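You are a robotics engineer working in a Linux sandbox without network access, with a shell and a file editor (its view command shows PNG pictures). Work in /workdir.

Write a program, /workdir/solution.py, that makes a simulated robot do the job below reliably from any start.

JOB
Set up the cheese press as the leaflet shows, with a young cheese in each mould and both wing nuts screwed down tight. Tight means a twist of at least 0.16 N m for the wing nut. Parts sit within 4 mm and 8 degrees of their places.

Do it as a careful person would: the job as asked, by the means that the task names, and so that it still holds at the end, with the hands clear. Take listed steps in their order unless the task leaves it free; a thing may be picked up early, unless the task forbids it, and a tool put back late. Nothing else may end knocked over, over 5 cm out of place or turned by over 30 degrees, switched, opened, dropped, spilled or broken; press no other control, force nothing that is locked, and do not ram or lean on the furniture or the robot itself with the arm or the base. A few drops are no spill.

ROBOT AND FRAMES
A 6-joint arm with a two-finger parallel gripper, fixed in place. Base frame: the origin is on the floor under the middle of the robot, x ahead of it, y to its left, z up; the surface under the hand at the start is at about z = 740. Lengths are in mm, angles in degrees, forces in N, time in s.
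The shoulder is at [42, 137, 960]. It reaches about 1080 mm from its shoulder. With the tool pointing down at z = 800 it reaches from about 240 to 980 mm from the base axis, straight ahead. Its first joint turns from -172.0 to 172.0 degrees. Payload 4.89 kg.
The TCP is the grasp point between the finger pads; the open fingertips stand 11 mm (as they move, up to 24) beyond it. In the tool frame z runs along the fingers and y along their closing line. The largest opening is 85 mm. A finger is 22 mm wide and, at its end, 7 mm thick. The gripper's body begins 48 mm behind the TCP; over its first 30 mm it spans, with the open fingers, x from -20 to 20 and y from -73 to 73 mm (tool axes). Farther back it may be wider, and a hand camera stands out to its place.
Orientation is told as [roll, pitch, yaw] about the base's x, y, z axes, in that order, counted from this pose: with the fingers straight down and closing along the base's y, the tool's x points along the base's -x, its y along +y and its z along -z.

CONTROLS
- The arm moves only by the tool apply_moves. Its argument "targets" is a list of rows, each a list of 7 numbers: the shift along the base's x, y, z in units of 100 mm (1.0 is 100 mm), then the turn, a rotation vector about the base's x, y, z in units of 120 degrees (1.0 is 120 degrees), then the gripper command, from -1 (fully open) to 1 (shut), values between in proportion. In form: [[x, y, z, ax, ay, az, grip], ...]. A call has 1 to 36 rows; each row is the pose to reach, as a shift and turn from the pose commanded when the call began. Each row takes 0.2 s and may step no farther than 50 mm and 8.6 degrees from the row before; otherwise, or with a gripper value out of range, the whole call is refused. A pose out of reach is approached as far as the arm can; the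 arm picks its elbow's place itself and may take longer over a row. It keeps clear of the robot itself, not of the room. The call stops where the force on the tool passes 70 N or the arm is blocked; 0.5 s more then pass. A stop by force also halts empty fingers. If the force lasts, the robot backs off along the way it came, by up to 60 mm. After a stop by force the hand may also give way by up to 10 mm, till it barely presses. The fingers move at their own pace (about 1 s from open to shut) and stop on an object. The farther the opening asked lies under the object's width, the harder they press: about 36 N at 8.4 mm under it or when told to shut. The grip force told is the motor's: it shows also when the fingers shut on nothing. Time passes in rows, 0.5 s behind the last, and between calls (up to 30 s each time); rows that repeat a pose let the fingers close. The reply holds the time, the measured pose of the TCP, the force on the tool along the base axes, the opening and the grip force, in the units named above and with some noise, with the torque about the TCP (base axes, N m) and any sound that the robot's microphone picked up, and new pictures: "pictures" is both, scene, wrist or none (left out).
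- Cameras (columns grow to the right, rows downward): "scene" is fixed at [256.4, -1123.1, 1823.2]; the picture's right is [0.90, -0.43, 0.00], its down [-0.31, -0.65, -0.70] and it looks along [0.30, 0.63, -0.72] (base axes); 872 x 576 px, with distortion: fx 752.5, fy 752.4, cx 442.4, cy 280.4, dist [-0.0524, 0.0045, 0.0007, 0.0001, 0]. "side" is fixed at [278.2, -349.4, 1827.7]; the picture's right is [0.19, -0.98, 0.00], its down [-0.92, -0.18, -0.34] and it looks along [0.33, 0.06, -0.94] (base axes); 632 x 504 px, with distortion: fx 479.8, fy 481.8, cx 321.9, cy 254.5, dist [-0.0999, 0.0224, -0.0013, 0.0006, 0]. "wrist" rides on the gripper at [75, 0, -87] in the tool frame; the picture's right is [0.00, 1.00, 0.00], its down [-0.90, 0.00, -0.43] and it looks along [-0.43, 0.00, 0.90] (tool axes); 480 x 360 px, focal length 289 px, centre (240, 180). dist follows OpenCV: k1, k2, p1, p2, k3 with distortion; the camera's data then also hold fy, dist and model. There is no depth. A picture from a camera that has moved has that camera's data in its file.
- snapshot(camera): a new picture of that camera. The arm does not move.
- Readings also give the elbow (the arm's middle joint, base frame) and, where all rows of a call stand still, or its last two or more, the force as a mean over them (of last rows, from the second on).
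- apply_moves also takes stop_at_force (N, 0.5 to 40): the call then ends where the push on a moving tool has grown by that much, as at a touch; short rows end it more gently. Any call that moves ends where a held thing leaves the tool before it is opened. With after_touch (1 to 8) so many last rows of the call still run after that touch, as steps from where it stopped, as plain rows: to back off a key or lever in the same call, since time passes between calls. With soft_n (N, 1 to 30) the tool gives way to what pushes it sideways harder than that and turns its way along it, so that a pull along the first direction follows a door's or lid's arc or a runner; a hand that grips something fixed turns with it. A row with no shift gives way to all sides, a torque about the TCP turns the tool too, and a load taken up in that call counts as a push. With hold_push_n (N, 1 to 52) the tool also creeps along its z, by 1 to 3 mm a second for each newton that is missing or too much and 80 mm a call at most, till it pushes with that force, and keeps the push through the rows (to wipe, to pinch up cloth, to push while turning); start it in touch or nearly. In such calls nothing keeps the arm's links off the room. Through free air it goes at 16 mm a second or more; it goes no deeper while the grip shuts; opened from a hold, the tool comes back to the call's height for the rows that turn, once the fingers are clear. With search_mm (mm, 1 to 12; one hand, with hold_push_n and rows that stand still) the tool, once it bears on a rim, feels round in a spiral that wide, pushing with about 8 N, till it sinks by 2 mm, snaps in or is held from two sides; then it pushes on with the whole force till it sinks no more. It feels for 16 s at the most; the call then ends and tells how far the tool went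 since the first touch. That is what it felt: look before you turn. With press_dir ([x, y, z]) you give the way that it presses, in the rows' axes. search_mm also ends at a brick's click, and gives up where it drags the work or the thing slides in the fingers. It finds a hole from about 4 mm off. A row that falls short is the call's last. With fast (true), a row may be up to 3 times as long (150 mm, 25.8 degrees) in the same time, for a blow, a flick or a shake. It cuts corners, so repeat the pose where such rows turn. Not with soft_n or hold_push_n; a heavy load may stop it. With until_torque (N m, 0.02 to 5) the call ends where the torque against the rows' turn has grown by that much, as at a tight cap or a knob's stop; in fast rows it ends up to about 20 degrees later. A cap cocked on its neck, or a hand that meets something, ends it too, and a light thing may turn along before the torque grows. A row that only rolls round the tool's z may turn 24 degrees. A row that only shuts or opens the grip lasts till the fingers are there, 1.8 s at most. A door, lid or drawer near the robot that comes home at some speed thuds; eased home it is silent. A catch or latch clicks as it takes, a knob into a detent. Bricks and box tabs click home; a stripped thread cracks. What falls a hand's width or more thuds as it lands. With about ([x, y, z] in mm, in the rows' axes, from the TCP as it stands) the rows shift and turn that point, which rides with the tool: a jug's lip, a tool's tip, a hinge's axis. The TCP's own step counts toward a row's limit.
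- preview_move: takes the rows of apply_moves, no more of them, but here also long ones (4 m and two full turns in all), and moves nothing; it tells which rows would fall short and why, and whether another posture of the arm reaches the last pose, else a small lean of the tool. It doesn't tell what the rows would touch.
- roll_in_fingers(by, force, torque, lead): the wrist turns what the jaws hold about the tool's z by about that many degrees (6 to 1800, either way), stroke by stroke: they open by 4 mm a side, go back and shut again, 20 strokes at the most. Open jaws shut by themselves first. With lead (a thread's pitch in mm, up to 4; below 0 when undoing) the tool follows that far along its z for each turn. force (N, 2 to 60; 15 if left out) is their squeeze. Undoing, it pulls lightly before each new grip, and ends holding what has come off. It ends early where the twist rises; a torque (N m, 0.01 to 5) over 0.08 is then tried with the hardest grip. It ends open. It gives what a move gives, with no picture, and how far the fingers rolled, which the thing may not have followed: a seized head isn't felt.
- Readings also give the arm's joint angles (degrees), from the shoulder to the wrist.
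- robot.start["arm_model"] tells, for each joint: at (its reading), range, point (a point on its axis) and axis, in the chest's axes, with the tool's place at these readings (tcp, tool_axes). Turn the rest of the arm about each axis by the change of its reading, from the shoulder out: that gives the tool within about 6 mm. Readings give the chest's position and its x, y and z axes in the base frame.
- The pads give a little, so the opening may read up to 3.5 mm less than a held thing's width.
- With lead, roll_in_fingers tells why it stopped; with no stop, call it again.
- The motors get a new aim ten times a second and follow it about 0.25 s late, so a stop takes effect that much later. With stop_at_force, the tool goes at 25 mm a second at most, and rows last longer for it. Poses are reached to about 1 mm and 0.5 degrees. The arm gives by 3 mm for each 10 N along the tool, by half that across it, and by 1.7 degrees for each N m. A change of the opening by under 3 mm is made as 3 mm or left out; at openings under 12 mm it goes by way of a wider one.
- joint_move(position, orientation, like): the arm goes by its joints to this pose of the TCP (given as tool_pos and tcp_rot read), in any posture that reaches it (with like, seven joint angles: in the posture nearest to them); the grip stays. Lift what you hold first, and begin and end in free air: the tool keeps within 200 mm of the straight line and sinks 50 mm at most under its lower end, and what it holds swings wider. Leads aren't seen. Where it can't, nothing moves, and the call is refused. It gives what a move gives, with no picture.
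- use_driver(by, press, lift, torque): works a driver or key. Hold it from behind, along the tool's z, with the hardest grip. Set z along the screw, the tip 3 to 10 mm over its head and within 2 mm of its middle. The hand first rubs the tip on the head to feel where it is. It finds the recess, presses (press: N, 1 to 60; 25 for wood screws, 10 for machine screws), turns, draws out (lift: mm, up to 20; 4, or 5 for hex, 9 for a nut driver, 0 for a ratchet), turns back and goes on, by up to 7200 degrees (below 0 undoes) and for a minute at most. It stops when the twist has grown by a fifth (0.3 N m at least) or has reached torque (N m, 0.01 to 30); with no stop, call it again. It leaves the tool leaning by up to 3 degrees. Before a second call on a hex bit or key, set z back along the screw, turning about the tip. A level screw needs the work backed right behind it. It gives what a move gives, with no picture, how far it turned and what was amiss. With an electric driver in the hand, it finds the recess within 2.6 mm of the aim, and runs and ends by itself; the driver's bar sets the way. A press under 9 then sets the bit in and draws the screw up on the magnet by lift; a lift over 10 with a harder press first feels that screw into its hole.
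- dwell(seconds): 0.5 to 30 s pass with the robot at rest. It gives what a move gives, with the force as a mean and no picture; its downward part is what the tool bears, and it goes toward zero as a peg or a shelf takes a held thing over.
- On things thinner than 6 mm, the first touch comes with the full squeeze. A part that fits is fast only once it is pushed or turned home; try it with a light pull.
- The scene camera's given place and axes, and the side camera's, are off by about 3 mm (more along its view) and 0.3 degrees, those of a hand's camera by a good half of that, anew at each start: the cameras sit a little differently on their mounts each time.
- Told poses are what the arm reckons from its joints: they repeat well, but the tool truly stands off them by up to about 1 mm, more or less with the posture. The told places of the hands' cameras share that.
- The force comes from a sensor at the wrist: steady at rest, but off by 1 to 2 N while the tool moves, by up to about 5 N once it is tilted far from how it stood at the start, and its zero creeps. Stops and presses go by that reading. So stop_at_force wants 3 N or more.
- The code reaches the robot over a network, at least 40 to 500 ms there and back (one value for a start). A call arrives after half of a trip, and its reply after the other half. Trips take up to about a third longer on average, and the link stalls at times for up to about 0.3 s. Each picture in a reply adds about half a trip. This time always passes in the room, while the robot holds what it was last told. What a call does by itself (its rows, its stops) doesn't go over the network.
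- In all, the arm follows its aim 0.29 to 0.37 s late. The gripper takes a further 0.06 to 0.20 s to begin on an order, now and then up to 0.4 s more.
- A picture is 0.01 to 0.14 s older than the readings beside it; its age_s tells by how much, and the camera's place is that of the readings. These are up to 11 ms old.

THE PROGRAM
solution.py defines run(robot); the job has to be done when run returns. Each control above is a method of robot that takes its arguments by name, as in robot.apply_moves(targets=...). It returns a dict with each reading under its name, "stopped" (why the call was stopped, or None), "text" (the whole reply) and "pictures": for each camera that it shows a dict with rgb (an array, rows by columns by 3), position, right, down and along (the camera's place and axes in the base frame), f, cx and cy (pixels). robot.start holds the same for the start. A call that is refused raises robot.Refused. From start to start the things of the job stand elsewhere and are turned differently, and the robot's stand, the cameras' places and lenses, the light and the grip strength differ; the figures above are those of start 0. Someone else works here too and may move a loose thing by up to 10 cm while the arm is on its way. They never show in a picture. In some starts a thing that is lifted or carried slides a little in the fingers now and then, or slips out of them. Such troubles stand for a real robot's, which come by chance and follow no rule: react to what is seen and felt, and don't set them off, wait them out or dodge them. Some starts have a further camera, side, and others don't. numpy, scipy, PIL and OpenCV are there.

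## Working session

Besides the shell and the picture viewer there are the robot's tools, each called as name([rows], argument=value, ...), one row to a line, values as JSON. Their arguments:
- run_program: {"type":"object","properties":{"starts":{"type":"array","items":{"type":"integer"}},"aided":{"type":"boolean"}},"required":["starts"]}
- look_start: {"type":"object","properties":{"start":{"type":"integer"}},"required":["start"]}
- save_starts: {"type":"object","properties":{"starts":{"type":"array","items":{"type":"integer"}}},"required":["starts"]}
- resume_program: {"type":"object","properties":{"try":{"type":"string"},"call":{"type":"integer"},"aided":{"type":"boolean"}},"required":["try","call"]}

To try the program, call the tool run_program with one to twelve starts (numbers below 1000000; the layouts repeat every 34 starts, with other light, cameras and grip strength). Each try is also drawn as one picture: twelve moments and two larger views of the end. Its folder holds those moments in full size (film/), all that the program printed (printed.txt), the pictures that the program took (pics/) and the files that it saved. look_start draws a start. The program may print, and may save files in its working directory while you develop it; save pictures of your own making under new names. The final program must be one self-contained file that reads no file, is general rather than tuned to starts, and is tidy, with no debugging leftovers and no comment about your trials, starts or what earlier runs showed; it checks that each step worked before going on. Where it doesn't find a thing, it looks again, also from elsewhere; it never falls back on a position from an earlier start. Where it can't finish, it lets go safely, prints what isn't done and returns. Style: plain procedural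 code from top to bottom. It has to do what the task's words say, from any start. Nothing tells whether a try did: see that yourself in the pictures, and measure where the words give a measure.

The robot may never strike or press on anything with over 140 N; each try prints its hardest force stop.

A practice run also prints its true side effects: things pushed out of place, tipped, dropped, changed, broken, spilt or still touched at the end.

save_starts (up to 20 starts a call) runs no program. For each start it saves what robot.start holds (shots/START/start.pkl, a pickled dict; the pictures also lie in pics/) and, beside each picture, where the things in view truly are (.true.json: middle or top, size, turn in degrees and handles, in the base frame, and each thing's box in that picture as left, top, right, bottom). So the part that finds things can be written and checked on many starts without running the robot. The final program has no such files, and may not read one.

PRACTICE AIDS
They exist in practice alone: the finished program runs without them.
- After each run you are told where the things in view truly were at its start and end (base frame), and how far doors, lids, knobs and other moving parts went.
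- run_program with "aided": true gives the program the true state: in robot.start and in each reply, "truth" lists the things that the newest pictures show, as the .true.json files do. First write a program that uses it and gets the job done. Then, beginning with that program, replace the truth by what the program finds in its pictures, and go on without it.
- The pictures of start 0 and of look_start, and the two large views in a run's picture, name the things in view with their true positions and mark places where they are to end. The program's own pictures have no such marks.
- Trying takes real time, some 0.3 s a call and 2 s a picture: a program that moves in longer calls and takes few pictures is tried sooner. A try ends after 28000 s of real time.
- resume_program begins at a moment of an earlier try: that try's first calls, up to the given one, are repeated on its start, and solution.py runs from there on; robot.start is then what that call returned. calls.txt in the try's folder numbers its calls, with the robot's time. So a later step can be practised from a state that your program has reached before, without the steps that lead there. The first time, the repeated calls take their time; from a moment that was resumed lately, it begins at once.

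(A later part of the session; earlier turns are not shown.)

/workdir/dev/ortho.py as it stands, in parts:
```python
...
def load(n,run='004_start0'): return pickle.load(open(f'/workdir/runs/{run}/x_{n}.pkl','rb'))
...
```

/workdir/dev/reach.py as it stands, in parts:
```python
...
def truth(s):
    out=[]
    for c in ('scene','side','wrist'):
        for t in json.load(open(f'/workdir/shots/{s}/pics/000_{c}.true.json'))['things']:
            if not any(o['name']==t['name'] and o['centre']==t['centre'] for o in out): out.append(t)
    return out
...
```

```bash
cd /workdir/dev && cat > t9.py <<'E'
from lib import *
for n in range(34):
    s=pickle.load(open(f'/workdir/shots/{n}/start.pkl','rb')); T=truth(n); sl=[t for t in T if 'slate' in t['name']][0]
    P=np.array([t['centre'][:2] for t in T if 'leaf' not in t['name']]); L=[t for t in T if 'leaf' in t['name']]
    print(n,np.round(s['tool_pos']),'slate',np.round(sl['centre'][:2]),round(sl['yaw']),'x',P[:,0].min().round(),P[:,0].max().round(),'y',P[:,1].min().round(),P[:,1].max().round(),'L',np.round(L[0]['centre'][:2]) if L else '',len(T))
print(s['arm_model'],s['chest position'],s.keys())
E
python3 t9.py; head -20 ../runs/009_start1/calls.txt
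```

```text
0 [ 526.  195. 1023.] slate [ 581. -173.] -97 x 388.0 893.0 y -595.0 140.0 L  13
1 [ 523.  201. 1090.] slate [773. 294.] -87 x 515.0 910.0 y -113.0 639.0 L  13
2 [ 388.  438. 1084.] slate [739. 261.] -88 x 483.0 887.0 y -137.0 561.0 L  13
3 [ 553.    6. 1030.] slate [725. 315.] -86 x 501.0 945.0 y -20.0 628.0 L  13
4 [ 637. -107. 1021.] slate [664. 289.] -90 x 421.0 926.0 y -90.0 561.0 L [930. -75.] 14
5 [ 413.  268. 1092.] slate [673. 250.] -90 x 426.0 850.0 y -116.0 636.0 L  13
6 [ 435.  -53. 1017.] slate [731. 200.] -90 x 476.0 927.0 y -41.0 564.0 L  13
7 [ 424. -145. 1088.] slate [679. 216.] -94 x 453.0 810.0 y -203.0 589.0 L  13
8 [ 493. -285. 1080.] slate [723. 250.] -90 x 466.0 902.0 y -37.0 563.0 L  13
9 [ 524. -216. 1044.] slate [689. 226.] -89 x 497.0 999.0 y -98.0 623.0 L  13
10 [ 364.  286. 1043.] slate [672. 305.] -85 x 432.0 914.0 y -24.0 660.0 L  13
11 [ 571. -235. 1048.] slate [734. 266.] -92 x 468.0 918.0 y -87.0 682.0 L  13
12 [ 294.  376. 1058.] slate [637. 217.] -89 x 377.0 791.0 y -147.0 641.0 L  13
13 [ 581.  -34. 1085.] slate [778. 348.] -84 x 520.0 908.0 y -61.0 676.0 L  13
14 [ 548.  117. 1008.] slate [684.  -6.] -86 x 435.0 918.0 y -467.0 362.0 L  13
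15 [ 370.  238. 1075.] slate [722. 316.] -91 x 462.0 945.0 y -14.0 639.0 L  13
16 [ 401. -173.  990.] slate [739. 170.] -88 x 460.0 925.0 y -222.0 509.0 L  13
17 [ 555.  163. 1040.] slate [792. 176.] -88 x 499.0 924.0 y -159.0 639.0 L  13
18 [ 577.   26. 1056.] slate [739. 376.] -91 x 474.0 964.0 y 21.0 660.0 L  13
19 [ 277.  577. 1052.] slate [682. 379.] -96 x 454.0 792.0 y 118.0 746.0 L  13
20 [ 568.   10. 1092.] slate [673. 350.] -90 x 413.0 911.0 y 18.0 670.0 L [887. -14.] 14
21 [ 484. -108. 1008.] slate [781. 225.] -94 x 538.0 911.0 y -82.0 565.0 L  13
22 [ 570.  286. 1048.] slate [807. 244.] -93 x 586.0 995.0 y -155.0 683.0 L  13
23 [ 440.  266. 1064.] slate [623. 250.] -90 x 347.0 822.0 y -115.0 660.0 L  13
24 [ 407.  254. 1089.] slate [685. 274.] 88 x 418.0 879.0 y -206.0 597.0 L  13
25 [ 438.  -94. 1081.] slate [789. 282.] -90 x 576.0 986.0 y -117.0 606.0 L  13
26 [ 210.  501. 1060.] slate [634. 358.] -93 x 372.0 804.0 y -59.0 741.0 L  13
27 [494.  -6. 988.] slate [730. 214.] -86 x 512.0 981.0 y -143.0 571.0 L  13
28 [ 423.  240. 1055.] slate [673. 300.] -90 x 439.0 877.0 y -66.0 629.0 L  13
29 [ 522.  203. 1072.] slate [758. 184.] -92 x 513.0 924.0 y -183.0 603.0 L  13
30 [ 451.  329. 1043.] slate [781. 267.] -85 x 543.0 996.0 y -167.0 499.0 L  13
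31 [ 454. -133. 1070.] slate [719. 377.] -85 x 506.0 935.0 y -42.0 628.0 L  13
32 [ 222.  478. 1065.] slate [629. 310.] -86 x 401.0 879.0 y -18.0 726.0 L  13
33 [ 549.  110. 1088.] slate [723. 250.] -90 x 517.0 853.0 y -69.0 634.0 L  13
{'at': [-2.81, -0.61, 0.0, 98.74, 98.07, 90.04, -2.81], 'range': [[-170.0, 170.0], [-95.0, 112.0], [0.0, 0.0], [2.0, 164.0], [-66.0, 273.0], [-170.0, 170.0], [-175.0, 175.0]], 'point': [[60.0, 0.0, 0.0], [66.8, 137.8, 0.0], [66.8, 137.8, 0.0], [55.9, 7.2, 425.0], [443.4, -11.8, 369.5], [449.7, 115.1, 369.5], [549.4, 110.1, 269.4]], 'axis': [[0.0, 0.0, 1.0], [0.049, 0.9988, 0.0], [0.0, 0.0, 0.0], [0.049, 0.9988, 0.0], [-0.049, -0.9988, 0.0], [-0.9988, 0.049, 0.001], [-0.001, -0.0006, -1.0]], 'slides': [False, False, False, False, False, False, False], 'tcp': [549.3, 110.0, 127.4], 'tool_axes': [[-1.0, 0.0, 0.001], [0.0, 1.0, -0.0006], [-0.001, -0.0006, -1.0]]} [-0.1, 0.2, 959.9] dict_keys(['stopped', 'text', 'time_s', 'tool_pos', 'tcp_rot', 'contact_force', 'torque', 'opening', 'finger_force', 'joint angles', 'elbow', 'chest position', 'chest axes', 'pictures', 'arm_model'])
1 1.2 s apply_moves
2 3.1 s apply_moves
3 3.2 s snapshot
4 5.4 s apply_moves
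5 5.5 s snapshot
6 7.9 s apply_moves
7 8.0 s snapshot
8 10.1 s apply_moves
9 10.2 s snapshot
10 12.2 s apply_moves
11 12.3 s snapshot
12 14.6 s apply_moves
13 14.7 s snapshot
14 17.7 s apply_moves
15 17.8 s snapshot
16 20.8 s apply_moves
17 20.9 s snapshot
18 24.0 s apply_moves
19 24.1 s snapshot
20 26.9 s apply_moves
```

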